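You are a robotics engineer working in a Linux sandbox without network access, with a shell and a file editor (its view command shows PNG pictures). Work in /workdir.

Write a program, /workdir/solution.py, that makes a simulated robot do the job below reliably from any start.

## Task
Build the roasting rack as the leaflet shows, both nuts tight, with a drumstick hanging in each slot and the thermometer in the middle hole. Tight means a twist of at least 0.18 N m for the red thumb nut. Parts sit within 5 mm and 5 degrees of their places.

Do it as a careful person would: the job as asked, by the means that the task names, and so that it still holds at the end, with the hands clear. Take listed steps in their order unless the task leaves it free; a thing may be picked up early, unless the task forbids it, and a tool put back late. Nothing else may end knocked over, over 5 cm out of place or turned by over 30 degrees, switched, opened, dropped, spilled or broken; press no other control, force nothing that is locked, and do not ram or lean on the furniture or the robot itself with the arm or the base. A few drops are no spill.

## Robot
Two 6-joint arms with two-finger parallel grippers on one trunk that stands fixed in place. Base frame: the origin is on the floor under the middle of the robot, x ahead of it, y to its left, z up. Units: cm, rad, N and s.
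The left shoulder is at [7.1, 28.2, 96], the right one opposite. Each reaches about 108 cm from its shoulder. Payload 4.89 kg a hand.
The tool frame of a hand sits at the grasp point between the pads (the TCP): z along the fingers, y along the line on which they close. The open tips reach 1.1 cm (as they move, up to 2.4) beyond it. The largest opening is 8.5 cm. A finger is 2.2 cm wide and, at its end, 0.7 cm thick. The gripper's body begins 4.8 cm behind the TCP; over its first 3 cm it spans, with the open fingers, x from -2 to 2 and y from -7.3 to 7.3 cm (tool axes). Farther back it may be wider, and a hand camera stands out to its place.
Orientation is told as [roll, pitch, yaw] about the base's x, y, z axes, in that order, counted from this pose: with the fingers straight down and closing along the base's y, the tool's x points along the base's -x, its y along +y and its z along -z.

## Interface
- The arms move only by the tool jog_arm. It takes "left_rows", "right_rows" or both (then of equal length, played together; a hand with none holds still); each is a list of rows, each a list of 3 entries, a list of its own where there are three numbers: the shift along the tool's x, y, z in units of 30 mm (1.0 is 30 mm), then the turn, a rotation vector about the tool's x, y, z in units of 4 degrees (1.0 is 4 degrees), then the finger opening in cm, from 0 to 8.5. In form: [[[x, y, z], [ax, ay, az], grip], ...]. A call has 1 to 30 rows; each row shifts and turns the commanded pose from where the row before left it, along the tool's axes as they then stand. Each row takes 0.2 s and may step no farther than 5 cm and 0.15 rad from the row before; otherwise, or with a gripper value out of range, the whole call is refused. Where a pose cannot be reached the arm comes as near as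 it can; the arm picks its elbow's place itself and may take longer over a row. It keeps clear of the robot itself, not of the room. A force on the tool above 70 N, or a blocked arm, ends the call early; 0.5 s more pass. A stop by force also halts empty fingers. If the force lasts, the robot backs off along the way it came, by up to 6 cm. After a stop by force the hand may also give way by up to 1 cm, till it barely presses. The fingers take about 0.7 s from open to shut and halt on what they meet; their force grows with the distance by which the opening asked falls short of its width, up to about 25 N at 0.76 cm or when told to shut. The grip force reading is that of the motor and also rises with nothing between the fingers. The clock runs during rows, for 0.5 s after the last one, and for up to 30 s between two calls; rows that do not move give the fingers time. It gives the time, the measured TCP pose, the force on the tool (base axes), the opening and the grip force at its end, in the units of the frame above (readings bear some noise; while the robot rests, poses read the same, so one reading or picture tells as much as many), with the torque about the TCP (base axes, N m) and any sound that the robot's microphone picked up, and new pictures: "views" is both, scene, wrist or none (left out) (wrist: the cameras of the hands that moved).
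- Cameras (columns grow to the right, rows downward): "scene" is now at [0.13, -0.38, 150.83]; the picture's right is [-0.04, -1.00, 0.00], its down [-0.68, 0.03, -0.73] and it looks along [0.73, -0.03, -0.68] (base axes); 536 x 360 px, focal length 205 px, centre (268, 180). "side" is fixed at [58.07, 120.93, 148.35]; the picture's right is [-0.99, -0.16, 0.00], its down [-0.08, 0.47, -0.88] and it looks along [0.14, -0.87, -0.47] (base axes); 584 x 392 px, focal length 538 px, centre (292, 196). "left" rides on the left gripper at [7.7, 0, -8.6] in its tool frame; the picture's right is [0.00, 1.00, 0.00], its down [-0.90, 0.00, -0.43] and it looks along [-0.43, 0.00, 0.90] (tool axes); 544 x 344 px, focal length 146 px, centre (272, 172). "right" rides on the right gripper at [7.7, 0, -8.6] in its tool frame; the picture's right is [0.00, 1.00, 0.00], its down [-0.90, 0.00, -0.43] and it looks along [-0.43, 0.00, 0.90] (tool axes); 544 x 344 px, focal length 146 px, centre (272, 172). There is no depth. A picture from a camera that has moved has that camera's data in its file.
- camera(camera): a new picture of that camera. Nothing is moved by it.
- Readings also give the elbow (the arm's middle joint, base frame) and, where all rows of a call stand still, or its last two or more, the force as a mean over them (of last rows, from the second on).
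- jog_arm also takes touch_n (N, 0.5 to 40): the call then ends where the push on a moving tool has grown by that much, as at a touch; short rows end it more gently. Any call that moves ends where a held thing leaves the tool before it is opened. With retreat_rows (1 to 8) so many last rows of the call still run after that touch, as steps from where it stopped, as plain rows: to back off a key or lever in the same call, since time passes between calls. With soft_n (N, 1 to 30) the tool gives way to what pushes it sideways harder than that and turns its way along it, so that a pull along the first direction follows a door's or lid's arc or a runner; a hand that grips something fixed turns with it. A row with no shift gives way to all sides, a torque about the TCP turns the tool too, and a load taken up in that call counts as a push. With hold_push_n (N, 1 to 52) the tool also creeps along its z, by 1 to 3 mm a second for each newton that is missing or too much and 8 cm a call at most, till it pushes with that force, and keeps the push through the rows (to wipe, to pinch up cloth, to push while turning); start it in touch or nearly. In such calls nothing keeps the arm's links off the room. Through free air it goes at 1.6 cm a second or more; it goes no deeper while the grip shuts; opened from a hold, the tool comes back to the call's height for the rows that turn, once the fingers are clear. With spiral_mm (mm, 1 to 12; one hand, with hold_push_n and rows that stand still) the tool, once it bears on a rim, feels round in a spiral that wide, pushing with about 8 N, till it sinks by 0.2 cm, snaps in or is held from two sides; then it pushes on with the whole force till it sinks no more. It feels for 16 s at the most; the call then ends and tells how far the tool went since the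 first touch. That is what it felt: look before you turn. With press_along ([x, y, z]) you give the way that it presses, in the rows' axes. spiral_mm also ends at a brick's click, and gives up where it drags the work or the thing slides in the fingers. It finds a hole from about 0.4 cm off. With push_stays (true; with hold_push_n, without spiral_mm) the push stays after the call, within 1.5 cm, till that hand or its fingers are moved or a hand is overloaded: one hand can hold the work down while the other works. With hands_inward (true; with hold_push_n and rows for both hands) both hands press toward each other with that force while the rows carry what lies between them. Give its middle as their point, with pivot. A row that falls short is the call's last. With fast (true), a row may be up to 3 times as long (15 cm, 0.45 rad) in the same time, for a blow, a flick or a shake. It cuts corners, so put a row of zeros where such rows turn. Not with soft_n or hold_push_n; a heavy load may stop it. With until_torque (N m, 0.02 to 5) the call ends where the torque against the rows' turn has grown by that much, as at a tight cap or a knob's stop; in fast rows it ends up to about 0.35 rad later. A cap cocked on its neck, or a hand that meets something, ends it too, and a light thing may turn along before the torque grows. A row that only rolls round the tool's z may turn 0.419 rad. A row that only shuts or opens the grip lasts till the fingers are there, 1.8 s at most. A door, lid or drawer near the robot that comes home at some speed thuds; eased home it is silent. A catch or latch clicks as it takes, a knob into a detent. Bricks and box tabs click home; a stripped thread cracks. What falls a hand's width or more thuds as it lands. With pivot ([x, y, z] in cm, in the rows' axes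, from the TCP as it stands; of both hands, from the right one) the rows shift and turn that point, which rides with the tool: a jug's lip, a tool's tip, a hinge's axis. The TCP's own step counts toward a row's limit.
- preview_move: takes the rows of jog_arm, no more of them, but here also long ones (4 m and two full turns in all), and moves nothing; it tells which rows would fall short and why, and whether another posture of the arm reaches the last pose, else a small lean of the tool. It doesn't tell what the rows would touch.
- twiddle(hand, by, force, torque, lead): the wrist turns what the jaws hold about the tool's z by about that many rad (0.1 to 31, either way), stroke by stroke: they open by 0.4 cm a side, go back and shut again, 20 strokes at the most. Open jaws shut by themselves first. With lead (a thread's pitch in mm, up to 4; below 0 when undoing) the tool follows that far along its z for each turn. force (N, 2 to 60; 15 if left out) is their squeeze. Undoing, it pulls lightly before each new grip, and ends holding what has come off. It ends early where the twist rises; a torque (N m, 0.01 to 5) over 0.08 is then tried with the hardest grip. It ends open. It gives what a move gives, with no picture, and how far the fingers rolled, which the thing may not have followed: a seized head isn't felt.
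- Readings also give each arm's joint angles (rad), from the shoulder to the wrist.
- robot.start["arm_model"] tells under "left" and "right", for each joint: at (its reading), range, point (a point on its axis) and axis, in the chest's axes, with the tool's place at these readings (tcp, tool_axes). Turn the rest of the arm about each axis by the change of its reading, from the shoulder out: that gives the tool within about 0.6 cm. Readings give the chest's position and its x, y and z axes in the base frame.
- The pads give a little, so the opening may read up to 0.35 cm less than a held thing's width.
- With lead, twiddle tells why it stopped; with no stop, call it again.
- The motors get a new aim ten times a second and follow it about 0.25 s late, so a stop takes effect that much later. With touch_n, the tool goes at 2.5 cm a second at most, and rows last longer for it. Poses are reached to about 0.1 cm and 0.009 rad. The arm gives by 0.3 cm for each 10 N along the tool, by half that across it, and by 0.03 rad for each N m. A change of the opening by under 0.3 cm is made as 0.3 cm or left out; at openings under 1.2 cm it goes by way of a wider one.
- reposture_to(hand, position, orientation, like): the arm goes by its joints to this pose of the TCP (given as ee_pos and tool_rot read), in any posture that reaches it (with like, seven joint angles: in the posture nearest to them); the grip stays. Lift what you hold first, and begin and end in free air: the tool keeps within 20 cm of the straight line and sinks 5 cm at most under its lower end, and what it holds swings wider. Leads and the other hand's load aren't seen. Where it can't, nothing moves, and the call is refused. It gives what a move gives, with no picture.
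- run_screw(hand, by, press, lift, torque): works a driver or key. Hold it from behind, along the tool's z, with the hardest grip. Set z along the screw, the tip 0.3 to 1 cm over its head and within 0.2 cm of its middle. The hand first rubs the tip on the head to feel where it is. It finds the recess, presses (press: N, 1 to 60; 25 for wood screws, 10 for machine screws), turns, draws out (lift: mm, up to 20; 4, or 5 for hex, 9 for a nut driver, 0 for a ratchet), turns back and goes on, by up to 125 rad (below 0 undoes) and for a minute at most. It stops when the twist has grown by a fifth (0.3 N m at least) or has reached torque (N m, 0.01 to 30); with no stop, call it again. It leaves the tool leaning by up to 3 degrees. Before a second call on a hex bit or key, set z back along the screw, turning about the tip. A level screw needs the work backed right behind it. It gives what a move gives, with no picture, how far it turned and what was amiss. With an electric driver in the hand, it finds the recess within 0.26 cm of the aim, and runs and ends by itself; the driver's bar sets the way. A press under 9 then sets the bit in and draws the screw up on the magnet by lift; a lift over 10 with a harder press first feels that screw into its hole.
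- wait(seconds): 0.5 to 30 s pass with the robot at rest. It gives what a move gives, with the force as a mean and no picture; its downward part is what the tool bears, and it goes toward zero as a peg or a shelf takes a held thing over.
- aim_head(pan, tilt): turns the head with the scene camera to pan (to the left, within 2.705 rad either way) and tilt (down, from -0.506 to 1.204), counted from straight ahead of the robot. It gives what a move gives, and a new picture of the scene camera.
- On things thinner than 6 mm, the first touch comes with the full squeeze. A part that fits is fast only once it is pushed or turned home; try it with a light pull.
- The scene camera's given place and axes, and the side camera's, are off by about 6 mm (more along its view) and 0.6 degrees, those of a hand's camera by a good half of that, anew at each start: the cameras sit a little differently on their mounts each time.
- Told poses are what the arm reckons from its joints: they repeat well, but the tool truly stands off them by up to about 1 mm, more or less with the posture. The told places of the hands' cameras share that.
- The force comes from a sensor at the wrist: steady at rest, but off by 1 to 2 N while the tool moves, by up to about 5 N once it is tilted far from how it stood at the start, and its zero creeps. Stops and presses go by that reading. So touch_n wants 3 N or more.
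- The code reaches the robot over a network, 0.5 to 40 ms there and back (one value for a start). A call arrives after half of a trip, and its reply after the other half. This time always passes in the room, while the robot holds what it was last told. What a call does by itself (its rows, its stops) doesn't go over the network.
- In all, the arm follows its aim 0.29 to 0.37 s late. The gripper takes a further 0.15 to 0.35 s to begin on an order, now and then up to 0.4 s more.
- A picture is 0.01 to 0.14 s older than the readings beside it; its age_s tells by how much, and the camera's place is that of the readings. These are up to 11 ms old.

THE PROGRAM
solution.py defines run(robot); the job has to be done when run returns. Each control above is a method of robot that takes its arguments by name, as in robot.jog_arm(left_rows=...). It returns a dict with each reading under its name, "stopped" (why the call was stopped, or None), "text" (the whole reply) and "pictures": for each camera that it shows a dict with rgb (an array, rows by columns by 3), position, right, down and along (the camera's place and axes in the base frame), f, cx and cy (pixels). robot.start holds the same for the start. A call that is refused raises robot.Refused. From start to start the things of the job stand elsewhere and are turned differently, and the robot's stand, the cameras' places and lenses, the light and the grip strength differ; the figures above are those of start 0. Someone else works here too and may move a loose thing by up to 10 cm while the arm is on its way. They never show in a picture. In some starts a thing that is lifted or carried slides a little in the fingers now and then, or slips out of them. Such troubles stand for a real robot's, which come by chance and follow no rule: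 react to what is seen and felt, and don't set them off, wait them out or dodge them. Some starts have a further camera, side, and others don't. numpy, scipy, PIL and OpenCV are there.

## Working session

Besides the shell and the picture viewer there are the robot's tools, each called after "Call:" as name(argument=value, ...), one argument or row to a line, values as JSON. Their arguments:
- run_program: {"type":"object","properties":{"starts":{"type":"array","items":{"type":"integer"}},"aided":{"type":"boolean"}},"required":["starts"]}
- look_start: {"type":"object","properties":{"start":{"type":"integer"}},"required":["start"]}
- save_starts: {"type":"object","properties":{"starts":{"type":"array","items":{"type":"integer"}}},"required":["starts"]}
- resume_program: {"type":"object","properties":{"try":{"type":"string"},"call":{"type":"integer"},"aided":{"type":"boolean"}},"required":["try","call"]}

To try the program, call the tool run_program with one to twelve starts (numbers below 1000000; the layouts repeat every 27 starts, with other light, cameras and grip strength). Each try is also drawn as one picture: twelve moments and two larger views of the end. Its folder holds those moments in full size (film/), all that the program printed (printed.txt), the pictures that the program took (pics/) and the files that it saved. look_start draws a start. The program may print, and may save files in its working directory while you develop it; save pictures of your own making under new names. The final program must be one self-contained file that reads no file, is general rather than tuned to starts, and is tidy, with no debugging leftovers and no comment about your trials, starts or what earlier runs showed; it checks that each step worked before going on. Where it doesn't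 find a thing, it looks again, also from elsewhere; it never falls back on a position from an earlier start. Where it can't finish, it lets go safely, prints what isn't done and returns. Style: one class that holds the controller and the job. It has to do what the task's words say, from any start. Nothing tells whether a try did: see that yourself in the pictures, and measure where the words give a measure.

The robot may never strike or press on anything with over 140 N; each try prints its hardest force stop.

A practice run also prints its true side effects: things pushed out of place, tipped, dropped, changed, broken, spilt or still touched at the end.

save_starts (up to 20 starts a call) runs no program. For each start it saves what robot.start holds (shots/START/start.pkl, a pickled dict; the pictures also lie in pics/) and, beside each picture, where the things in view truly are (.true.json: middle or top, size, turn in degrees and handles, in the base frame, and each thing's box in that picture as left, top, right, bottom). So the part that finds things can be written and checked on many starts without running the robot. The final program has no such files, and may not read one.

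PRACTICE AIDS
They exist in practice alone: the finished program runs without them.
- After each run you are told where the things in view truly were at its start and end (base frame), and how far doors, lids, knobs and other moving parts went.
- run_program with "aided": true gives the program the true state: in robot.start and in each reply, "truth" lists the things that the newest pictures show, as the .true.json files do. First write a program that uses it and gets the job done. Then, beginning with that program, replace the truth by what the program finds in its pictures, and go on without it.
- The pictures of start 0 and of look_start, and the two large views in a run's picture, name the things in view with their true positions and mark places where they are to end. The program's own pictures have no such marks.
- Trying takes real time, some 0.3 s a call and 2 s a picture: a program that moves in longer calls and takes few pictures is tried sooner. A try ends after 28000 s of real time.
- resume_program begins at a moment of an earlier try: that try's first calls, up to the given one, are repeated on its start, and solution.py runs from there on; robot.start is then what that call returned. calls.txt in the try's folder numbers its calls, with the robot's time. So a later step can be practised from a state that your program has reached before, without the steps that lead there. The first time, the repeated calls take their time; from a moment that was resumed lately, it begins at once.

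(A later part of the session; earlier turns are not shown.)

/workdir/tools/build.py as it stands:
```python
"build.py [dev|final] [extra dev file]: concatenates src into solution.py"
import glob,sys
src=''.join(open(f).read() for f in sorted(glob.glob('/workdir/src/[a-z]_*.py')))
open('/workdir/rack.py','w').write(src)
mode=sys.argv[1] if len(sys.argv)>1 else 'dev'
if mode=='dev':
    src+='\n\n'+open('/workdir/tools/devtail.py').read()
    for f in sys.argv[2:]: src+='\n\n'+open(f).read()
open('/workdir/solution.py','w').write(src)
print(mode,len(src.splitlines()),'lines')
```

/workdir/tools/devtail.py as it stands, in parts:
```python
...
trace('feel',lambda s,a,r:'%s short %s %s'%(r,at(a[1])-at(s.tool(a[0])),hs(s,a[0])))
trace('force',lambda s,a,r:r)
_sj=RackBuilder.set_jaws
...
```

```bash
cd /workdir && cat src/c_parts.py src/d_vision.py
```

```text
# The parts of the kit, in cm. Each outline is given in the part's own axes, with x away
# from the side marked FRONT and z up as the part stands in the finished rack.

BOARD, BOARD_THICKNESS = (18.5, 44.0), 1.4
POST_HOLES = np.array([(-12.5, 31.5, 0.4), (-12.5, 38.5, 0.4)])      # the board's stands for the parts
PROBE_REST, RAIL_REST = np.array([-12.5, -38.5, 7.5]), np.array([14.1, 0, 1.8])
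TRAY = (7.8, 10.0, 1.5)
POST_SPAN = 18.62                   # from the rack's middle to a socket
SOCKET_DEPTH = 3.2
BOARD_LEVEL = -3.6                  # the pan's origin lies between the tops of its sockets
POST_SHOULDER, POST_LENGTH = 16.5, 17.6
RAIL_THICKNESS, STUD = 0.4, 0.7     # the stud stands out of the rail by that much
RAIL_FRONT, RAIL_BACK, RAIL_END = -2.97, 2.73, 20.2
SLOTS = (-14.1, -8.46, -2.82, 2.82, 8.46, 14.1)
SLOT_END = -0.5
PROBE_HOLE = np.array([1.62, 0.0, 0.0])
NUT_RADIUS, NUT_HEIGHT, COLLAR_RADIUS, COLLAR_HEIGHT = 1.27, 1.6, 0.85, 0.6
DIAL_RADIUS, DIAL_HEIGHT, PROBE_LENGTH = 2.1, 1.3, 6.8
MEAT = ((-6.33, 0), (-6.24, 0.8), (-5.73, 1.58), (-5, 1.94), (-4, 2.09), (-2.7, 2.09), (-1.5, 2.0),
        (-0.5, 1.75), (0.5, 1.39), (1.5, 1.0), (2.8, 0.64))
BONE = ((3.0, 0.62), (4.7, 0.62))
KNUCKLE = ((4.9, 0.8), (5.02, 1.08), (5.25, 1.22), (5.6, 1.23), (6.0, 0.97), (6.3, 0.45), (6.37, 0))


def socket_outline(eye, y=0.0):
    return face(rectangle(1.46, 1.46, (0, y)), 0, 0.25, GREY)


def sockets_outline(eye):
    return np.vstack([socket_outline(eye, y) for y in (-POST_SPAN, POST_SPAN)])


def pan_outline(eye):
    walls = prism(eye, rectangle(7.45, 20.9, (0.3, 0)), BOARD_LEVEL, -1.9, 1.5, 9, -GREY)
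    return np.vstack([walls[(np.abs(walls[:, 0]) < 6) | (np.abs(walls[:, 1]) < 19)], sockets_outline(eye)[::3]])


def board_outline(eye):
    return face(rectangle(*BOARD), 0, 2.5, GREY)


def tray_outline(eye):
    return prism(eye, rectangle(*TRAY[:2]), 0, TRAY[2], 1.2, 9, -GREY)


def post_outline(eye):
    """The origin is the middle of the foot."""
    stud = cylinder(eye, 0.27, POST_SHOULDER + 0.2, POST_LENGTH, 0.25)
    return np.vstack([prism(eye, rectangle(0.7, 0.7), 0, POST_SHOULDER, 0.22, 0.7),
                      stud[stud[:, 2] > POST_SHOULDER + 0.3]])


def rail_outline(eye):
    """The origin is on the top face, midway between the holes for the studs."""
    corners = [(RAIL_FRONT, -RAIL_END), (RAIL_BACK, -RAIL_END), (RAIL_BACK, RAIL_END), (RAIL_FRONT, RAIL_END)]
    for y in SLOTS[::-1]:
        corners += [(RAIL_FRONT, y + 1.1), (RAIL_FRONT + 0.6, y + 0.7), (SLOT_END, y + 0.7),
                    (SLOT_END, y - 0.7), (RAIL_FRONT + 0.6, y - 0.7), (RAIL_FRONT, y - 1.1)]
    rim = face(np.array(corners), 0, 0.5)
    rim = rim[(np.abs(rim[:, 4]) < 0.9) | (np.arange(len(rim)) % 2 == 0)]
    walls = rim[np.sum((eye - rim[:, :3]) * rim[:, 6:9], 1) > 0]
    walls[:, 2] = -RAIL_THICKNESS
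    holes = [circle(y * Y, 0.4, 12) for y in (-POST_SPAN, POST_SPAN)] + [circle(PROBE_HOLE, 0.35, 10)]
    return np.vstack([rim, walls] + holes)


def nut_outline(eye):
    """The origin is the middle of the underside."""
    disc = cylinder(eye, NUT_RADIUS, COLLAR_HEIGHT, NUT_HEIGHT, 0.3, RED)
    collar = cylinder(eye, COLLAR_RADIUS, 0, COLLAR_HEIGHT, 0.3, RED)
    outlines = [beside(eye, disc, COLLAR_RADIUS, 0), beside(eye, collar, NUT_RADIUS, COLLAR_HEIGHT)]
    if abs(unit(eye)[2]) > 0.5:
        outlines.append(circle(Z * NUT_HEIGHT * (eye[2] > 0), 0.28, 8, -GREY))
    return np.vstack(outlines)


def drumstick_outline(eye):
    return np.vstack([lathe(eye, MEAT, 0.4, RED), lathe(eye, BONE, 0.4), lathe(eye, KNUCKLE, 0.3)])


def dial_outline(eye):
    """The origin is the middle of the dial's underside."""
    body = cylinder(eye, DIAL_RADIUS, 0, DIAL_HEIGHT, 0.35)
    if eye[2] < DIAL_HEIGHT:
        return body
    return np.vstack([body[body[:, 2] < DIAL_HEIGHT], circle(DIAL_HEIGHT * Z, DIAL_RADIUS, 36)])


def thermometer_outline(eye):
    probe = cylinder(eye, 0.2, -PROBE_LENGTH, 0, 0.25)
    return np.vstack([dial_outline(eye), probe if eye[2] < 0 else beside(eye, probe, DIAL_RADIUS, 0)])


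def dish(x, half_x, half_y, floor, height):
    walls = [box((x + s * (half_x - 0.3), 0, floor + height / 2), (0.3, half_y, height / 2)) for s in (-1, 1)]
    walls += [box((x, s * (half_y - 0.3), floor + height / 2), (half_x, 0.3, height / 2)) for s in (-1, 1)]
    return np.vstack(walls + [box((x, 0, floor), (half_x, half_y, 0.3))])


OUTLINES = {"pan": pan_outline, "socket": socket_outline, "board": board_outline, "tray": tray_outline, "post": post_outline,
            "rail": rail_outline, "nut": nut_outline, "drumstick": drumstick_outline,
            "thermometer": thermometer_outline}
SOLIDS = {
    "pan": dish(0.3, 7.5, 21, BOARD_LEVEL, 1.7),
    "socket": box((0, 0, -1.8), (1.45, 1.45, 1.75)),
    "board": np.vstack([box((0, 0, -2), BOARD + (2,)), box((0, 0, -BOARD_THICKNESS - 20), (90, 150, 20)),
                        box((BOARD[0] + 13, 0, 10), (8, 24, 15))]),          # with the table and the leaflet
    "stands": np.vstack([box(POST_HOLES.mean(0) + 1.9 * Z, (2.6, 6.8, 2.3)),
                         box(PROBE_REST - 3.8 * Z, (2.5, 2.5, 3.7)),
                         *(box(RAIL_REST + (0, y, -1.1), (3, 0.6, 0.6)) for y in (-10.5, 10.5))]),
    "tray": dish(0, TRAY[0], TRAY[1], 0, TRAY[2]),
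    "post": np.vstack([box((0, 0, 8.25), (0.7, 0.7, 8.25)), box((0, 0, 17), (0, 0, 0.35), 0.27)]),
    "rail": box((-0.12, 0, -0.2), (2.85, RAIL_END, 0.2)),
    "nut": box((0, 0, 0.8), (0.5, 0.5, 0.1), 0.7),
    "drumstick": np.vstack([box((0, 0, -3), (0, 0, 1.2), 2.1), box((0, 0, 0), radius=1.6),
                            box((0, 0, 3), (0, 0, 2), 0.7), box((0, 0, 5.5), radius=1.0)]),
    "thermometer": np.vstack([box((0, 0, 0.65), (1.3, 1.3, 0.05), 0.65), box((0, 0, -3.4), (0, 0, 3.2), 0.2)]),
}


GLOW = 0.5                          # pixels by which a whole outline may seem too wide or too narrow


def project(view, points):
    local = (points - view.pose[:3, 3]) @ view.pose[:3, :3]
    depth = np.maximum(local[..., 2], 0.1)
    return view.centre + view.f * local[..., :2] / depth[..., None], depth


def cast(view, pixels, height):
    """Where the rays through these pixels meet a level plane."""
    flat = (np.asarray(pixels, float) - view.centre) / view.f
    rays = np.concatenate([flat, np.ones_like(flat[..., :1])], -1) @ view.pose[:3, :3].T
    return at(view.pose) + rays * (height - view.pose[2, 3]) / rays[..., 2:]


def read(image, pixels):
    flat = pixels.reshape(-1, 2).astype(np.float32)
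    block = np.pad(flat, ((0, 1024 - len(flat) % 1024), (0, 0))).reshape(-1, 1024, 2)
    values = cv2.remap(image, block, None, cv2.INTER_LINEAR)
    return values.reshape((-1,) + image.shape[2:])[:len(flat)].reshape(pixels.shape[:-1] + image.shape[2:])


def draw(view, shape, pose, blockers=None):
    """The outline of a part as one view has it: places, pixels, outward normals, tints."""
    outline = shape(at(inv(pose), at(view.pose)))
    if blockers is not None:
        outline = outline[~hidden(at(view.pose), at(pose, outline[:, :3]), np.vstack([blockers, view.other_arm]))]
    points = at(pose, outline[:, :3])
    pixels = project(view, points)[0]
    along, outward = (project(view, points + 0.01 * outline[:, k:k + 3] @ pose[:3, :3].T)[0] - pixels
                      for k in (3, 6))
    normals = unit(along[:, ::-1] * (1, -1))
    normals *= np.where(np.sum(normals * outward, 1) < 0, -1, 1)[:, None]
    return points, pixels, normals, outline[:, 9:]


def coloured(view, points, hue):
    """Which points show in this range of hue (0 is red, 1 yellow), and which show at all."""
    pixels, depth = project(view, points)
    colour, free = read(view.rgb, pixels), (read(view.free, pixels) > 0.9) & (depth > 2)
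    red, green, blue = np.moveaxis(colour, -1, 0)
    yellow = (green - blue) / np.maximum(red - blue, 0.01)
    return free & (colour @ RED > 0.25 * (red + 0.05)) & (hue[0] < yellow) & (yellow < hue[1]), free


def contrast(slope, tint):
    """The strength of an edge, from the colour's slope along its outward normal."""
    signed = np.maximum(-np.sum(slope * tint, -1), 0)
    return np.where(tint.any(-1), signed, np.sqrt(np.mean(slope ** 2, -1)))


def rate(views, shape, pose, shifts, blur=1.0, blockers=None):
    """How well the outline shows (0 to 1) with the part at each of these shifts."""
    total, count, everything = np.zeros(len(shifts)), np.zeros(len(shifts)), 0
    for view in views:
        if blur not in view.slopes:
            soft = cv2.GaussianBlur(view.rgb, (0, 0), blur)
            view.slopes[blur] = [cv2.Scharr(soft, -1, *d) * (blur / 32) for d in ((1, 0), (0, 1))]
        points, _, normals, tint = draw(view, shape, pose, blockers)
        if not len(points):
            continue
        everything += len(points)
        nx, ny = normals[:, :1].astype(np.float32), normals[:, 1:].astype(np.float32)
        for first in range(0, len(shifts), 500):
            batch = slice(first, first + 500)
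            pixels = project(view, points + shifts[batch, None])[0]
            gx, gy = (read(s, pixels) for s in view.slopes[blur])
            across = contrast(gx * nx + gy * ny, tint.astype(np.float32))
            edge = np.maximum(across - 2.5 * np.sqrt(np.mean((gx * ny - gy * nx) ** 2, -1)) - 0.001, 0)
            free = read(view.free, pixels)
            total[batch] += np.sum(free * edge / (edge + 0.008), 1)
            count[batch] += np.sum(free, 1)
    return total / np.maximum(count, 0.4 * everything + 1)


def edge_offsets(view, pixels, normals, tint, width):
    """For each sample, how far along its normal the likeliest edge lies, and its weight."""
    steps = np.arange(-2 * width - 1.5, 2 * width + 1.6, 0.5)
    spots = pixels[:, None] + steps[:, None] * normals[:, None]
    along = normals[:, None, ::-1] * (1, -1)
    colour = sum(read(view.rgb, spots + k * along) for k in (-1, 0, 1)) / 3
    strength = contrast(colour[:, 2:] - colour[:, :-2], tint[:, None])
    before, here, after = strength[:, :-2], strength[:, 1:-1], strength[:, 2:]
    bend = np.minimum(before + after - 2 * here, -1e-9)
    place = steps[2:-2] + np.clip(0.25 * (before - after) / bend, -0.25, 0.25)
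    firm = np.maximum(here - 0.008, 0)
    weight = ((here >= before) & (here > after)) * firm / (firm + 0.04) * np.exp(-0.5 * (place / width) ** 2)
    best = np.arange(len(pixels)), weight.argmax(1)
    return place[best], weight[best]


def fit(parts, views, widths=(3, 2, 2, 1.4, 1, 1, 0.7, 0.7), mount=None):
    """Moves each part (shape, pose, play) till its outline lies on the edges in the views.

    Play is how far the pose may be off along and about the axes of the part's hinge, in cm
    and degrees. Given a mount's play, the place of the views' camera is fitted as well, and
    its correction returned. Each part gets a support (0 to 1) that tells how well it shows.
    """
    plays = np.ravel([p.play for p in parts] + [np.zeros(6) if mount is None else mount])
    scale = np.maximum(plays, 1e-5) * np.tile([1, 1, 1] + [np.pi / 180] * 3, len(parts) + 1)
    starts, cameras = [p.pose for p in parts], [v.pose for v in views]
    state = np.zeros(len(scale))
    for width in widths:
        normal, pull = np.diag(scale ** -2), -state / scale ** 2
        for k, part in enumerate(parts):
            found, wanted = 0.0, 0
            for view in views:
                points, pixels, normals, tint = draw(view, part.shape, part.pose, part.blockers)
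                depth = project(view, points)[1]
                usable = (read(view.free, pixels) > 0.9) & (depth > 2)
                if usable.sum() < 3:
                    continue
                points, pixels, normals, tint, depth = (a[usable] for a in (points, pixels, normals, tint, depth))
                offset, weight = edge_offsets(view, pixels, normals, tint, width)
                found, wanted = found + weight.sum(), wanted + len(weight)
                lever = np.column_stack([view.f * normals, -np.sum(normals * (pixels - view.centre), 1)])
                slope = lever / depth[:, None] @ view.pose[:3, :3].T
                rows = np.zeros((len(points), len(scale)))
                for column, pose, sign in ((6 * k, part.pose @ part.hinge, 1), (6 * len(parts), view.pose, -1)):
                    rows[:, column:column + 3] = sign * slope @ pose[:3, :3]
                    rows[:, column + 3:column + 6] = sign * np.cross(points - at(pose), slope) @ pose[:3, :3]
                weight = weight / (1 + weight.sum() / 20) / (0.4 * max(width, 1)) ** 2
                weighted = weight[:, None] * (rows - weight @ rows / (weight.sum() + GLOW ** -2))
                normal += weighted.T @ rows
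                pull += weighted.T @ offset
            part.support = found / max(wanted, 12)
        state += np.linalg.solve(normal, pull)
        for k, part in enumerate(parts):
            part.pose = starts[k] @ part.hinge @ twist(state[6 * k:6 * k + 6]) @ inv(part.hinge)
        for view, camera in zip(views, cameras):
            view.pose = camera @ twist(state[-6:])
    return twist(state[-6:])


def mask_fingers(view, tool, gap):
    inner, tip = gap / 2 - 0.1, finger_reach(gap) + 0.1
    finger = np.array([(1.1, inner, tip), (1.1, inner + 1, tip), (1.1, inner + 1.5, tip - 0.8),
                       (1.1, inner + 1.6, tip - 3.5), (1.1, inner + 3.3, tip - 4.1), (1.1, inner + 3.7, tip - 5),
                       (1.1, 7.7, -7.5), (1.1, 0, -7.5), (1.1, 0, -4.8), (1.1, 0.6 * inner - 0.2, -4.8),
                       (-1.1, inner, tip - 4), (-1.1, inner, tip)])
    for side in (-1, 1):
        corners = project(view, at(tool, finger * (1, side, 1)))[0]
        cv2.fillPoly(view.free, [np.round(corners).astype(np.int32)], 0)
```

```bash
cd /workdir && sed -i "s/trace('force',lambda s,a,r:r)/trace('force',lambda s,a,r:str(r))/" tools/devtail.py && python tools/build.py dev && ls runs | tail -5
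```

```text
dev 1543 lines
026_start5
027_start14
027_start26
027_start3
027_start5
```

Call:
run_program(
  starts=[3,5,14,26],
  aided=true,
)

```text
start 3: the program ran to its end; ended at 1143 s after 560 calls; force stops 0; side effects: none; picture: runs/028_start3/film.png
truly, at the start (base frame, cm): rack post middle [70.5, 44.5, 84.6], turned -90.0 degrees; rack post middle [70.5, 37.5, 84.6], turned -90.0 degrees; slotted rail middle [97.0, 6.0, 77.0], turned -90.0 degrees; spiced drumstick middle [87.0, 46.0, 77.9], turned -90.0 degrees; spiced drumstick middle [87.0, 39.4, 77.9], turned -90.0 degrees; spiced drumstick middle [87.0, 32.8, 77.9], turned -90.0 degrees; spiced drumstick middle [87.0, -20.8, 77.9], turned -90.0 degrees; spiced drumstick middle [87.0, -27.4, 77.9], turned -90.0 degrees; spiced drumstick middle [87.0, -34.0, 77.9], turned -90.0 degrees; oven thermometer middle [70.5, -32.5, 80.1], turned -90.0 degrees; red thumb nut middle [73.8, -9.7, 76.2], turned 166.0 degrees; red thumb nut middle [66.4, -9.8, 76.2], turned 142.0 degrees; ribbed meat tray middle [87.0, 39.4, 76.3], turned -90.0 degrees; ribbed meat tray middle [87.0, -27.4, 76.3], turned -90.0 degrees
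truly, at the end (base frame, cm): rack post middle [84.1, 24.5, 84.6], turned -92.0 degrees; rack post middle [84.2, -12.6, 84.6], turned -92.0 degrees; slotted rail middle [84.0, 5.9, 92.5], turned -90.0 degrees; spiced drumstick middle [83.0, 14.4, 87.8], turned -98.0 degrees; spiced drumstick middle [83.0, 8.8, 87.8], turned -86.0 degrees; spiced drumstick middle [82.9, 20.0, 87.8], turned -76.0 degrees; spiced drumstick middle [82.8, -8.3, 87.8], turned -81.0 degrees; spiced drumstick middle [83.1, 3.0, 87.8], turned -80.0 degrees; spiced drumstick middle [83.0, -2.6, 87.8], turned -52.0 degrees; oven thermometer middle [85.6, 5.8, 89.9], turned -90.0 degrees; red thumb nut middle [84.1, 24.5, 93.5], turned 152.0 degrees; red thumb nut middle [84.1, -12.6, 93.5], turned 110.0 degrees
The rack is built.
real 1560 s, robot 1143 s, views 110

start 5: the program ran to its end; ended at 573 s after 248 calls; force stops 0; side effects: none; picture: runs/028_start5/film.png
truly, at the start (base frame, cm): rack post middle [75.5, 34.5, 84.6], turned -90.0 degrees; rack post middle [75.5, 27.5, 84.6], turned -90.0 degrees; slotted rail middle [102.1, -4.0, 77.0], turned -90.0 degrees; spiced drumstick middle [92.0, 36.0, 77.9], turned -90.0 degrees; spiced drumstick middle [92.0, 29.4, 77.9], turned -90.0 degrees; spiced drumstick middle [92.0, 22.8, 77.9], turned -90.0 degrees; spiced drumstick middle [92.0, -30.8, 77.9], turned -90.0 degrees; spiced drumstick middle [92.0, -37.4, 77.9], turned -90.0 degrees; spiced drumstick middle [92.0, -44.0, 77.9], turned -90.0 degrees; oven thermometer middle [75.5, -42.5, 80.1], turned -90.0 degrees; red thumb nut middle [104.3, -33.1, 76.2], turned -124.0 degrees; red thumb nut middle [71.4, -25.1, 76.2], turned -86.0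 degrees
truly, at the end (base frame, cm): rack post middle [89.2, 14.6, 84.6], turned -90.0 degrees; rack post middle [89.4, -22.6, 84.6], turned -92.0 degrees; slotted rail middle [89.2, -3.9, 92.5], turned -89.0 degrees; spiced drumstick middle [92.0, 36.0, 77.9], turned -90.0 degrees; spiced drumstick middle [92.0, 29.4, 77.9], turned -90.0 degrees; spiced drumstick middle [92.0, 22.8, 77.9], turned -90.0 degrees; spiced drumstick middle [92.0, -30.8, 77.9], turned -90.0 degrees; spiced drumstick middle [92.0, -37.4, 77.9], turned -90.0 degrees; spiced drumstick middle [92.0, -44.0, 77.9], turned -90.0 degrees; oven thermometer middle [75.5, -42.5, 80.1], turned -90.0 degrees; red thumb nut middle [79.0, 6.3, 76.2], turned -85.0 degrees; red thumb nut middle [89.4, -22.6, 93.5], turned -103.0 degrees
Trouble with the left nut: the nut 2 slipped out of the fingers.
Trouble with the left nut: no nut can be taken to its place.
Trouble with the left nut: no nut can be taken to its place.
Trouble with the left nut: no nut can be taken to its place.
Trouble with the left nut: no nut can be taken to its place.
Trouble with the left nut: no nut can be taken to its place.
Trouble with the left nut: no nut can be taken to its place.
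Stopped, as the left nut failed again and again. Not done: the left nut, the drumstick in slot 3, the drumstick in slot 2, the drumstick in slot 1, the drumstick in slot 4, the drumstick in slot 5, the drumstick in slot 6, the thermometer.
real 792 s, robot 573 s, views 56

start 14: the program ran to its end; ended at 1130 s after 566 calls; force stops 0; side effects: none; picture: runs/028_start14/film.png
truly, at the start (base frame, cm): rack post middle [75.5, 44.5, 84.6], turned -90.0 degrees; rack post middle [75.5, 37.5, 84.6], turned -90.0 degrees; slotted rail middle [102.0, 6.0, 77.0], turned -90.0 degrees; spiced drumstick middle [92.0, 46.0, 77.9], turned -90.0 degrees; spiced drumstick middle [92.0, 39.4, 77.9], turned -90.0 degrees; spiced drumstick middle [92.0, 32.8, 77.9], turned -90.0 degrees; spiced drumstick middle [92.0, -20.8, 77.9], turned -90.0 degrees; spiced drumstick middle [92.0, -27.4, 77.9], turned -90.0 degrees; spiced drumstick middle [92.0, -34.0, 77.9], turned -90.0 degrees; oven thermometer middle [75.5, -32.5, 80.1], turned -90.0 degrees; red thumb nut middle [71.0, -25.5, 76.2], turned -29.0 degrees; red thumb nut middle [70.4, 7.6, 76.2], turned -149.0 degrees; ribbed meat tray middle [92.0, -27.4, 76.3], turned -90.0 degrees; white prep board middle [88.0, 6.0, 78.4], turned -90.0 degrees; drip pan middle [89.5, 6.0, 77.2], turned -90.0 degrees
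truly, at the end (base frame, cm): rack post middle [89.1, 24.5, 84.6], turned -92.0 degrees; rack post middle [88.6, -12.6, 84.6], turned -91.0 degrees; slotted rail middle [88.6, 5.9, 92.5], turned -91.0 degrees; spiced drumstick middle [87.9, 14.4, 87.8], turned -93.0 degrees; spiced drumstick middle [87.7, 8.8, 87.8], turned -82.0 degrees; spiced drumstick middle [88.0, 20.1, 87.8], turned -70.0 degrees; spiced drumstick middle [87.2, -8.2, 87.8], turned -83.0 degrees; spiced drumstick middle [87.5, 3.1, 87.8], turned -76.0 degrees; spiced drumstick middle [87.4, -2.6, 87.8], turned -58.0 degrees; oven thermometer middle [90.5, 5.8, 90.0], turned -92.0 degrees; red thumb nut middle [88.5, -12.6, 93.5], turned -42.0 degrees; red thumb nut middle [89.0, 24.5, 93.5], turned -161.0 degrees
The rack is built.
real 1564 s, robot 1130 s, views 112

start 26: the program ran to its end; ended at 1143 s after 563 calls; force stops 0; side effects: none; picture: runs/028_start26/film.png
truly, at the start (base frame, cm): rack post middle [75.5, 49.5, 84.6], turned -90.0 degrees; rack post middle [75.5, 42.5, 84.6], turned -90.0 degrees; slotted rail middle [102.0, 11.0, 77.0], turned -90.0 degrees; spiced drumstick middle [92.0, 51.0, 77.9], turned -90.0 degrees; spiced drumstick middle [92.0, 44.4, 77.9], turned -90.0 degrees; spiced drumstick middle [92.0, 37.8, 77.9], turned -90.0 degrees; spiced drumstick middle [92.0, -15.8, 77.9], turned -90.0 degrees; spiced drumstick middle [92.0, -22.4, 77.9], turned -90.0 degrees; spiced drumstick middle [92.0, -29.0, 77.9], turned -90.0 degrees; oven thermometer middle [75.5, -27.5, 80.1], turned -90.0 degrees; red thumb nut middle [77.5, 13.6, 76.2], turned -112.0 degrees; red thumb nut middle [72.1, 12.7, 76.2], turned 110.0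 degrees; ribbed meat tray middle [92.0, 44.4, 76.3], turned -90.0 degrees; white prep board middle [88.0, 11.0, 78.4], turned -90.0 degrees
truly, at the end (base frame, cm): rack post middle [89.0, 29.5, 84.6], turned -91.0 degrees; rack post middle [88.5, -7.6, 84.6], turned -91.0 degrees; slotted rail middle [88.5, 10.9, 92.5], turned -91.0 degrees; spiced drumstick middle [87.6, 19.4, 87.8], turned -100.0 degrees; spiced drumstick middle [87.7, 13.7, 87.8], turned -81.0 degrees; spiced drumstick middle [87.7, 25.1, 87.8], turned -80.0 degrees; spiced drumstick middle [87.1, -3.2, 87.8], turned -82.0 degrees; spiced drumstick middle [87.3, 2.5, 87.8], turned -68.0 degrees; spiced drumstick middle [87.3, 8.1, 87.8], turned -70.0 degrees; oven thermometer middle [90.2, 10.8, 90.0], turned -91.0 degrees; red thumb nut middle [89.0, 29.4, 93.5], turned -116.0 degrees; red thumb nut middle [88.4, -7.6, 93.5], turned 74.0 degrees
The rack is built.
real 1601 s, robot 1143 s, views 108
```

View /workdir/runs/028_start3/film.png

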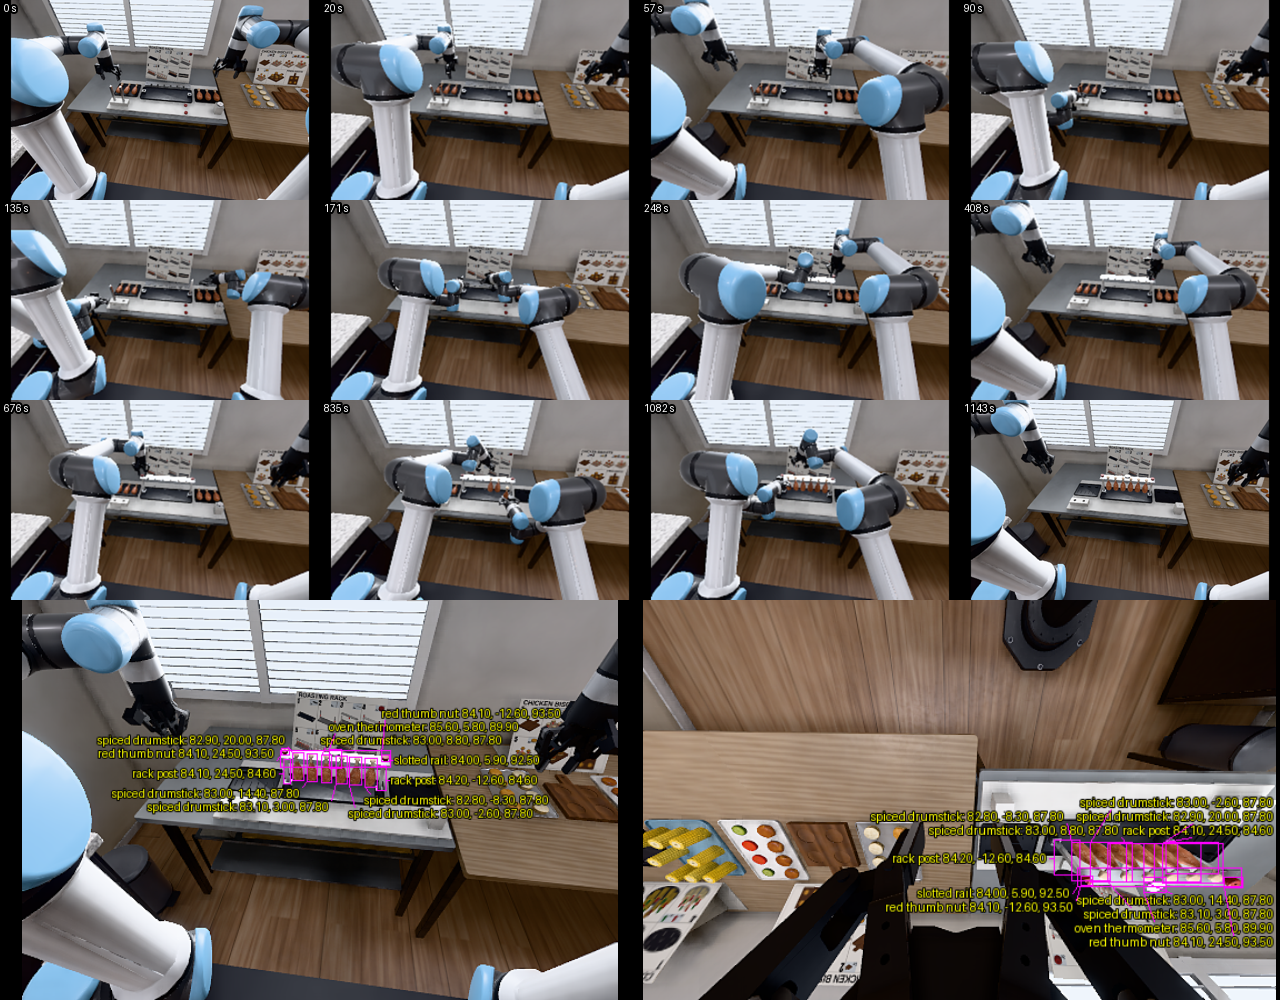

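```bash
cd /workdir && cat tools/d.sh; grep -n "install the right nut" runs/028_start5/dev.txt; sed -n '/install the right nut/,$p' runs/028_start5/dev.txt | cut -c1-220 | head -90
```

```text
#!/bin/bash
# d.sh run [from-pattern] [lines]
sed -n "/${2:-install}/,\$p" /workdir/runs/$1/dev.txt | head -${3:-400} | cut -c1-170 | sed 's/  */ /g; s/\[ /[/g; s/ \]/]/g' | grep -v '#[0-9]* \(feel\|close_on\|release\|inspect\|force\|nudge\|align\)'
85: 212.4 #143 install the right nut
 212.4 #143 install the right nut
 213.5   #144 take right nut 1
 224.0     M23 nut 1 sup 0.51 at [ 71.55 -25.08  76.14] lean 0.0/0 E[ 0.15  0.02 -0.06] mv 0.02
 225.9     M24 nut 1 sup 0.56 at [ 71.51 -25.08  76.14] lean 0.0/0 E[ 0.11  0.02 -0.06] mv 0.04
 226.8     #152 feel right
 228.8       -> False short [ 0.02 -0.05  0.02] p [71.49, -25.03, 77.97] F [-0.5, -0.1, 0.9] T [0.0, -0.09, 0.02] gap 4.4/0.1
 228.8     #153 close_on right nut 1
 231.8       -> p [71.49, -25.04, 77.97] F [0.1, -0.1, 0.9] T [0.02, 0.0, 0.01] gap 2.55/43.8
 233.4   #156 align right the right nut
 244.1     S25 rail sup 0.57 at [89.28 -3.98 92.45] lean 0.3/0 E[ 0.08  0.02 -0.05]
 244.1     M26 nut 1 sup 0.47 at [ 89.22 -22.61  95.79] lean 0.3/0 E[ 0.12 -0.01 -0.01] mv 0.04
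 244.1     M26 rail sup 0.59 at [89.27 -4.   92.47] lean 0.2/0 E[ 0.07 -0.   -0.03] mv 0.04
 247.7     S27 rail sup 0.58 at [89.26 -3.99 92.47] lean 0.2/0 E[ 0.06  0.01 -0.03]
 247.7     M28 nut 1 sup 0.48 at [ 89.6  -22.6   94.93] lean 0.4/1 E[ 0.2  -0.   -0.17] mv 0.15
 247.7     M28 rail sup 0.59 at [89.25 -4.   92.48] lean 0.3/0 E[ 0.05 -0.   -0.02] mv 0.02
 253.1   #170 start_thread right
 253.1     #170 force right
 254.3       -> [-0.2  0.1  0.2]
 254.3     #171 feel right
 257.3       -> True short [ 0.01 -0.03 -0.55] p [89.28, -22.55, 95.88] F [-0.5, 0.4, 0.9] T [-0.04, -0.04, 0.02] gap 2.55/43.6
 263.3     #174 force right
 264.5       -> [-1.7  0.9 -2.7]
 267.3   #178 tighten right
 393.0     #181 twiddle STOP the twist at the wrist rose to the torque asked for
 432.5   #184 inspect right nut 1 the right nut
 433.5     S29 rail sup 0.48 at [89.33 -3.95 92.48] lean 0.3/0 E[ 0.13 -0.05 -0.02]
 433.5     M30 nut 1 sup 0.62 at [ 89.52 -22.59  93.39] lean 1.8/0 E[ 0.12  0.01 -0.11] mv 0.13
 433.5 #186 install the left nut
 434.8   #187 take right nut 2
 447.1     M31 nut 2 sup 0.54 at [104.5  -33.06  76.13] lean 0.0/0 E[ 0.2   0.04 -0.07] mv 0.07
 449.2     M32 nut 2 sup 0.51 at [104.48 -33.05  76.13] lean 0.0/0 E[ 0.18  0.05 -0.07] mv 0.02
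 450.0     #196 feel right
 451.8       -> False short [ 0.09 -0.03  0.04] p [103.82, -33.02, 78.14] F [0.6, 0.3, 0.1] T [-0.02, 0.04, 0.0] gap 4.4/0.0
 451.8     #197 close_on right nut 2
 454.8       -> p [103.81, -33.03, 78.14] F [0.8, -0.1, 0.3] T [0.02, 0.06, 0.02] gap 2.52/43.9
 456.4   #200 put_down right
 463.9     #202 feel right
 468.0       -> True short [-0.06 -0.   -0.52] p [72.52, -15.97, 78.14] F [0.7, 0.2, 0.3] T [0.0, 0.06, 0.02] gap 2.52/43.5
 468.0     #203 release right
 472.1   #206 take left nut 2
 481.6     M33 nut 2 sup 0.62 at [ 72.98 -15.97  76.1 ] lean 0.0/0 E[-0.02  0.03 -0.1 ] mv 0.15
 483.5     M34 nut 2 sup 0.66 at [ 72.96 -15.95  76.1 ] lean 0.0/0 E[-0.04  0.05 -0.1 ] mv 0.03
 484.4     #214 feel left
 486.2       -> False short [-0.06  0.02  0.02] p [73.02, -15.96, 77.93] F [0.5, -1.0, 0.5] T [0.13, 0.08, 0.05] gap 4.45/0.1
 486.2     #215 close_on left nut 2
 489.2       -> p [73.03, -15.96, 77.96] F [0.3, -0.6, 0.5] T [0.07, 0.06, 0.05] gap 2.6/43.7
 490.8   #218 align left the left nut
 490.8     #219 jog_arm STOP stopped in row 16 (left hand): the held thing left the tool; the commanded pose is now the measured one
 494.5     !!! the nut 2 slipped out of the fingers
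 494.5   #219 find_again nut 2
 524.0     search nut 3.3s 1
 524.0     S35 nut sup 0.62 at [79.03  6.38 76.25] lean 176.0/180 E[0.03 0.08 0.05]
 539.6     M36 nut 2 sup 0.49 at [78.99  6.4  76.2 ] lean 177.6/180 E[-0.01  0.1   0.  ] mv 0.09
 539.6   !!! the left nut failed again and again
```

```bash
cd /workdir && for s in 3 14 26; do echo == $s; grep -E "peek|jaws|!!!|STOP|^ *[0-9.]+ +-> \[" runs/028_start$s/dev.txt | cut -c1-130 | sed 's/  */ /g; s/\[ /[/g; s/ \]/]/g' | awk '{printf "%s | ", $0} NR%2==0{print ""}'; echo; done | head -90
```

```text
== 3
 39.3 -> [-0.33 0.24 0.3 0.35 -0.03 0.11] views 6 pan [84.23 5.9 79.02] |  70.5 -> [0.07 -0.23 0.16 -0.62 0.11 -0.59] views 6 pan [84.2 6.09 78.89] | 
 264.5 -> [0.2 0.3 0.2] |  275.3 -> [-0.8 0.2 -2.5] | 
 408.0 #181 twiddle STOP the twist at the wrist rose to the torque asked for |  494.2 -> [0.2 -0.2 0.2] | 
 504.6 -> [-0.6 2.3 -3.4] |  638.9 #223 twiddle STOP the twist at the wrist rose to the torque asked for | 
 700.3 jaws 4.00 gap 4.13/4.3 |  727.0 peek held [-1. -2.9 -4.7] tilt 2 rail [84.0, 5.9, 92.5] | 
 731.3 peek release [-1.1 -2.9 -4.7] tilt 0 rail [84.0, 5.9, 92.5] |  741.6 peek nudge [-1. -2.9 -4.7] tilt 0 rail [84.1, 5.9, 92.5] | 
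 764.1 jaws 4.00 gap 4.17/3.7 |  788.6 peek held [-1.4 -8.6 -4.7] tilt 2 rail [84.1, 5.9, 92.5] | 
 792.9 peek release [-1.1 -8.6 -4.7] tilt 0 rail [84.0, 5.9, 92.5] |  803.4 peek nudge [-1. -8.5 -4.7] tilt 0 rail [84.0, 5.9, 92.5] | 
 825.3 jaws 4.00 gap 4.17/4.8 |  851.5 peek held [-1.4 -14.2 -4.7] tilt 1 rail [84.0, 5.9, 92.5] | 
 855.6 peek release [-1.2 -14.2 -4.7] tilt 0 rail [84.0, 5.9, 92.5] |  866.0 peek nudge [-1.2 -14.2 -4.7] tilt 0 rail [84.0, 5.9, 92.5] | 
 889.2 jaws 4.00 gap 4.1/2.7 |  893.7 jaws 3.95 gap 4.06/3.4 | 
 920.2 peek held [-1. 3. -4.7] tilt 1 rail [84.0, 5.9, 92.5] |  924.3 peek release [-1. 2.9 -4.7] tilt 0 rail [84.0, 5.9, 92.5] | 
 934.8 peek nudge [-0.9 2.9 -4.7] tilt 0 rail [84.0, 5.9, 92.5] |  953.2 #426 jog_arm STOP stopped in row 1 (left hand): the held thing left the tool; the commanded pose is now the measured  | 
 957.3 jaws 3.95 gap 4.06/2.9 |  962.0 jaws 3.90 gap 4.02/3.7 | 
 986.6 peek held [-0.9 8.5 -4.7] tilt 1 rail [84.0, 5.9, 92.5] |  990.7 peek release [-1. 8.5 -4.7] tilt 0 rail [84.0, 5.9, 92.5] | 
1000.7 peek nudge [-1. 8.5 -4.7] tilt 0 rail [84.0, 5.9, 92.5] | 1020.9 jaws 3.90 gap 4.13/7.3 | 
1025.5 jaws 3.97 gap 4.17/5.5 | 1061.3 peek held [-1. 14.1 -4.7] tilt 1 rail [84.0, 5.9, 92.5] | 
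1065.6 peek release [-1.2 14.1 -4.7] tilt 0 rail [84.0, 5.9, 92.5] | 1076.1 peek nudge [-1. 14.1 -4.7] tilt 0 rail [84.0, 5.9, 92.5] | 

== 14
 39.8 -> [0.15 0.37 -0.17 0.22 0.09 -0.19] views 6 pan [89.19 5.89 78.98] |  69.3 -> [0.1 -0.2 0.03 -0.16 0.12 0.15] views 6 pan [89.31 6. 78.98] | 
 265.2 -> [0.6 -0.4 1.] |  275.2 -> [-1.2 -0.2 -1.5] | 
 412.4 #187 twiddle STOP the twist at the wrist rose to the torque asked for |  490.3 -> [-0.3 0.2 -0.3] | 
 500.7 -> [0.2 -0.5 -2.1] |  631.4 #227 twiddle STOP the twist at the wrist rose to the torque asked for | 
 692.3 jaws 4.00 gap 4.08/2.5 |  696.9 jaws 3.94 gap 4.08/2.4 | 
 701.5 jaws 3.88 gap 4.03/5.2 |  727.1 peek held [-1.8 -2.8 -4.5] tilt 8 rail [88.7, 5.9, 92.5] | 
 731.3 peek release [-1.2 -2.8 -4.7] tilt 0 rail [88.7, 5.9, 92.5] |  741.9 peek nudge [-1.2 -2.8 -4.7] tilt 0 rail [88.7, 5.9, 92.5] | 
 763.5 jaws 3.88 gap 4.16/7.0 |  767.9 jaws 3.95 gap 4.16/5.1 | 
 799.4 peek held [-1.8 -8.5 -4.6] tilt 5 rail [88.7, 5.9, 92.5] |  803.4 peek release [-1.3 -8.5 -4.7] tilt 0 rail [88.7, 5.9, 92.5] | 
 814.1 peek nudge [-1.3 -8.5 -4.7] tilt 0 rail [88.7, 5.9, 92.5] |  835.2 jaws 3.95 gap 4.16/5.5 | 
 860.8 peek held [-1.9 -14.1 -4.6] tilt 5 rail [88.7, 5.9, 92.5] |  865.0 peek release [-1.5 -14.1 -4.7] tilt 0 rail [88.7, 5.9, 92.5] | 
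 875.2 peek nudge [-1.5 -14.1 -4.7] tilt 0 rail [88.7, 5.9, 92.5] |  895.9 jaws 3.95 gap 4.08/4.1 | 
 922.9 peek held [-1.5 3. -4.6] tilt 5 rail [88.7, 5.9, 92.5] |  926.9 peek release [-1. 3. -4.7] tilt 0 rail [88.7, 5.9, 92.5] | 
 937.0 peek nudge [-1. 3. -4.7] tilt 0 rail [88.7, 5.9, 92.5] |  959.5 jaws 3.95 gap 4.16/6.1 | 
 964.0 jaws 3.99 gap 4.16/4.4 |  987.7 peek held [-1.3 8.5 -4.6] tilt 6 rail [88.6, 5.9, 92.5] | 
 991.8 peek release [-0.8 8.6 -4.7] tilt 0 rail [88.6, 5.9, 92.5] | 1001.9 peek nudge [-0.8 8.6 -4.7] tilt 0 rail [88.7, 5.9, 92.5] | 
1021.9 jaws 3.99 gap 4.19/4.8 | 1046.9 peek held [-1.1 14.2 -4.6] tilt 6 rail [88.6, 5.9, 92.5] | 
1050.9 peek release [-0.7 14.2 -4.7] tilt 0 rail [88.6, 5.9, 92.5] | 1061.2 peek nudge [-0.7 14.2 -4.7] tilt 0 rail [88.7, 5.9, 92.5] | 

== 26
 37.9 -> [0.04 -0.31 0.25 -0.4 -0.22 -0.25] views 6 pan [89.26 11.01 79.07] |  67.0 -> [-0.1 -0.11 -0.17 -0.31 0.29 0.] views 6 pan [89.22 11.04 78.95] | 
 266.9 -> [-0.1 0.3 0.6] |  277.8 -> [-1.4 0.7 -1.6] | 
 410.8 #183 twiddle STOP the twist at the wrist rose to the torque asked for |  488.1 -> [0.9 -0.6 1.3] | 
 498.1 -> [1.2 -1.1 0.6] |  504.9 -> [0.6 -0.5 0.8] | 
 514.9 -> [1.2 -0.9 0.8] |  521.6 -> [-0.4 -0.7 0.6] | 
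 531.5 -> [0.3 0. -1.1] |  661.7 #237 twiddle STOP the twist at the wrist rose to the torque asked for | 
 720.5 jaws 4.00 gap 4.15/4.1 |  746.5 peek held [-1.9 -2.6 -4.5] tilt 7 rail [88.6, 10.9, 92.5] | 
 750.2 peek release [-1.3 -2.7 -4.7] tilt 0 rail [88.6, 10.9, 92.5] |  760.1 peek nudge [-1.2 -2.7 -4.7] tilt 0 rail [88.6, 10.9, 92.5] | 
 782.0 jaws 4.00 gap 4.12/4.1 |  809.1 peek held [-1.9 -8.3 -4.7] tilt 2 rail [88.6, 10.9, 92.5] | 
 813.3 peek release [-2. -8.4 -4.7] tilt 0 rail [88.6, 10.9, 92.5] |  823.8 peek nudge [-1.2 -8.4 -4.7] tilt 0 rail [88.6, 10.9, 92.5] | 
 844.7 jaws 4.00 gap 4.15/5.6 |  870.4 peek held [-2. -14. -4.6] tilt 4 rail [88.6, 10.9, 92.5] | 
 874.4 peek release [-1.7 -14.1 -4.7] tilt 0 rail [88.6, 10.9, 92.5] |  884.2 peek nudge [-1.4 -14.1 -4.7] tilt 0 rail [88.6, 10.9, 92.5] | 
 905.0 jaws 4.00 gap 4.08/2.2 |  912.4 jaws 3.93 gap 4.05/4.3 | 
 939.5 peek held [-1.4 2.9 -4.6] tilt 6 rail [88.6, 10.9, 92.5] |  943.3 peek release [-0.9 2.9 -4.7] tilt 0 rail [88.6, 10.9, 92.5] | 
 953.6 peek nudge [-0.9 2.9 -4.7] tilt 0 rail [88.6, 10.9, 92.5] |  974.0 jaws 3.93 gap 4.15/7.3 | 
 978.2 jaws 4.01 gap 4.15/4.7 | 1002.1 peek held [-0.8 8.5 -4.7] tilt 1 rail [88.6, 10.9, 92.5] | 
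1006.3 peek release [-0.9 8.5 -4.7] tilt 0 rail [88.6, 10.9, 92.5] | 1016.4 peek nudge [-0.9 8.5 -4.7] tilt 0 rail [88.6, 10.9, 92.5] | 
1036.0 jaws 4.01 gap 4.2/5.3 | 1061.2 peek held [-1.6 14. -4.6] tilt 3 rail [88.6, 10.9, 92.5] | 
1065.2 peek release [-1.8 14.1 -4.7] tilt 2 rail [88.5, 10.9, 92.5] | 1075.5 peek nudge [-0.8 14.2 -4.7] tilt 0 rail [88.6, 10.9, 92.5] | 
```

```bash
cd /workdir && tools/d.sh 028_start3 "install the drumstick in slot 6" 80; cat runs/028_start3/printed.txt | tail -20; ls runs/028_start3 runs/028_start3/film
```

```text
1002.9 #462 install the drumstick in slot 6
1004.2 #463 take left drumstick 1
1011.3 M79 drumstick 1 sup 0.41 at [87.08 32.85 77.97] lean 89.9/90 E[0.08 -0.05 0.07] mv 0.11
1013.3 M80 drumstick 1 sup 0.39 at [87.02 32.83 77.99] lean 89.8/90 E[0.02 -0.07 0.09] mv 0.06
1016.2 -> False short [-0.04 0.05 -0.02] p [85.07, 32.96, 78.83] F [0.2, -1.0, -0.4] T [0.1, 0.05, -0.02] gap 5.54/0.1
1020.9 jaws 3.90 gap 4.13/7.3
1025.5 jaws 3.97 gap 4.17/5.5
1025.5 -> p [85.08, 32.99, 78.87] F [0.0, -1.1, 0.2] T [0.1, 0.01, -0.02] gap 4.17/5.5
1042.8 S81 rail sup 0.33 at [83.94 5.87 92.43] lean 0.0/0 E[-0.06 -0.03 -0.07]
1042.8 M82 drumstick 1 sup 0.34 at [78.03 19.95 88.71] lean 0.5/1 E[-0.07 -0.05 0.01] mv 0.13
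1042.8 M82 rail sup 0.35 at [83.97 5.88 92.4] lean 0.3/0 E[-0.03 -0.02 -0.1] mv 0.04
1046.7 S83 rail sup 0.31 at [83.97 5.9 92.4] lean 0.3/0 E[-0.03 -0. -0.1]
1046.7 M84 drumstick 1 sup 0.30 at [78.83 20.03 88.74] lean 0.4/0 E[-0.07 -0.07 -0.06] mv 0.06
1046.7 M84 rail sup 0.32 at [84.02 5.89 92.35] lean 0.7/0 E[0.02 -0.01 -0.15] mv 0.07
1050.4 S85 rail sup 0.30 at [84.02 5.96 92.35] lean 0.7/0 E[0.02 0.06 -0.15]
1050.4 M86 drumstick 1 sup 0.28 at [78.65 19.97 88.71] lean 2.6/2 E[-0.05 -0.03 0.01] mv 0.03
1050.4 M86 rail sup 0.33 at [84.02 5.9 92.34] lean 1.1/0 E[0.02 -0. -0.16] mv 0.06
1054.1 S87 rail sup 0.32 at [84.02 6. 92.34] lean 1.1/0 E[0.02 0.1 -0.16]
1054.1 M88 drumstick 1 sup 0.30 at [78.86 19.96 88.73] lean 0.2/0 E[-0.04 -0.04 -0.07] mv 0.05
1054.1 M88 rail sup 0.33 at [84.02 5.95 92.34] lean 1.3/0 E[0.02 0.05 -0.16] mv 0.04
1058.5 -> False short [0.04 -0.03 0.01] p [82.1, 20.28, 86.8] F [1.3, 0.9, -2.5] T [-0.06, -0.24, -0.2] gap 4.17/5.1
1061.3 -> True short [-0.03 0.06 -0.25] p [81.97, 20.19, 85.86] F [1.1, 1.2, -1.0] T [-0.08, -0.2, -0.18] gap 4.17/5.4
1061.3 peek held [-1. 14.1 -4.7] tilt 1 rail [84.0, 5.9, 92.5]
1065.6 peek release [-1.2 14.1 -4.7] tilt 0 rail [84.0, 5.9, 92.5]
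1074.2 -> False short [-0.05 -0.08 -0.01] p [79.68, 20.51, 94.82] F [1.4, 1.2, -0.7] T [-0.06, -0.14, -0.22] gap 0.0/33.2
1076.1 peek nudge [-1. 14.1 -4.7] tilt 0 rail [84.0, 5.9, 92.5]
1078.2 S89 rail sup 0.34 at [84.03 5.88 92.34] lean 1.3/0 E[0.03 -0.02 -0.16]
1078.2 M90 drumstick 1 sup 0.42 at [82.9 19.95 87.74] lean 0.6/0 E[-0.1 -0.05 -0.06] mv 0.10
1078.2 #521 install the thermometer
1079.6 #522 take right thermometer
1086.3 M91 thermometer sup 0.47 at [70.41 -32.35 80.16] lean 0.2/0 E[-0.09 0.15 0.06] mv 0.07
1088.3 M92 thermometer sup 0.45 at [70.4 -32.4 80.16] lean 0.4/0 E[-0.1 0.1 0.06] mv 0.04
1091.5 -> False short [-0.01 -0.05 0.02] p [69.97, -32.31, 85.47] F [-1.1, 1.5, -2.3] T [-0.16, -0.29, -0.12] gap 6.01/0.1
1094.0 -> p [69.98, -32.37, 85.51] F [-1.2, 1.6, -2.0] T [-0.13, -0.28, -0.12] gap 4.21/45.4
1111.5 S93 rail sup 0.39 at [83.95 5.72 92.34] lean 1.3/0 E[-0.05 -0.18 -0.16]
1111.5 M94 thermometer sup 0.35 at [85.92 5.93 98.41] lean 0.7/0 E[0.02 0.03 0.01] mv 0.08
1111.5 M94 rail sup 0.40 at [83.93 5.76 92.37] lean 1.1/0 E[-0.07 -0.14 -0.13] mv 0.05
1115.2 S95 rail sup 0.43 at [83.95 5.86 92.37] lean 1.1/0 E[-0.05 -0.04 -0.13]
1115.2 M96 thermometer sup 0.34 at [85.64 5.77 97.19] lean 0.4/1 E[-0.06 0.07 -0.11] mv 0.03
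1115.2 M96 rail sup 0.45 at [83.93 5.86 92.39] lean 1.0/0 E[-0.07 -0.04 -0.11] mv 0.03
1128.2 -> True short [0.13 0.07 -0.33] p [85.05, 5.82, 95.27] F [-0.7, 1.6, -1.5] T [-0.16, -0.28, -0.14] gap 4.21/44.7
1134.5 S97 rail sup 0.37 at [83.98 5.92 92.39] lean 1.0/0 E[-0.02 0.02 -0.11]
1134.5 M98 thermometer sup 0.43 at [85.52 5.87 89.86] lean 1.1/0 E[-0.08 0.07 -0.04] mv 0.11
The rack is built.
real 1560 s, robot 1143 s, views 110
runs/028_start3:
calls.txt
dev.txt
film
film.png
log.pkl
pics
printed.txt
solution.py

runs/028_start3/film:
00_0s.png
01_20s.png
02_57s.png
03_90s.png
04_135s.png
05_171s.png
06_248s.png
07_408s.png
08_676s.png
09_835s.png
10_1082s.png
11_1143s.png
```

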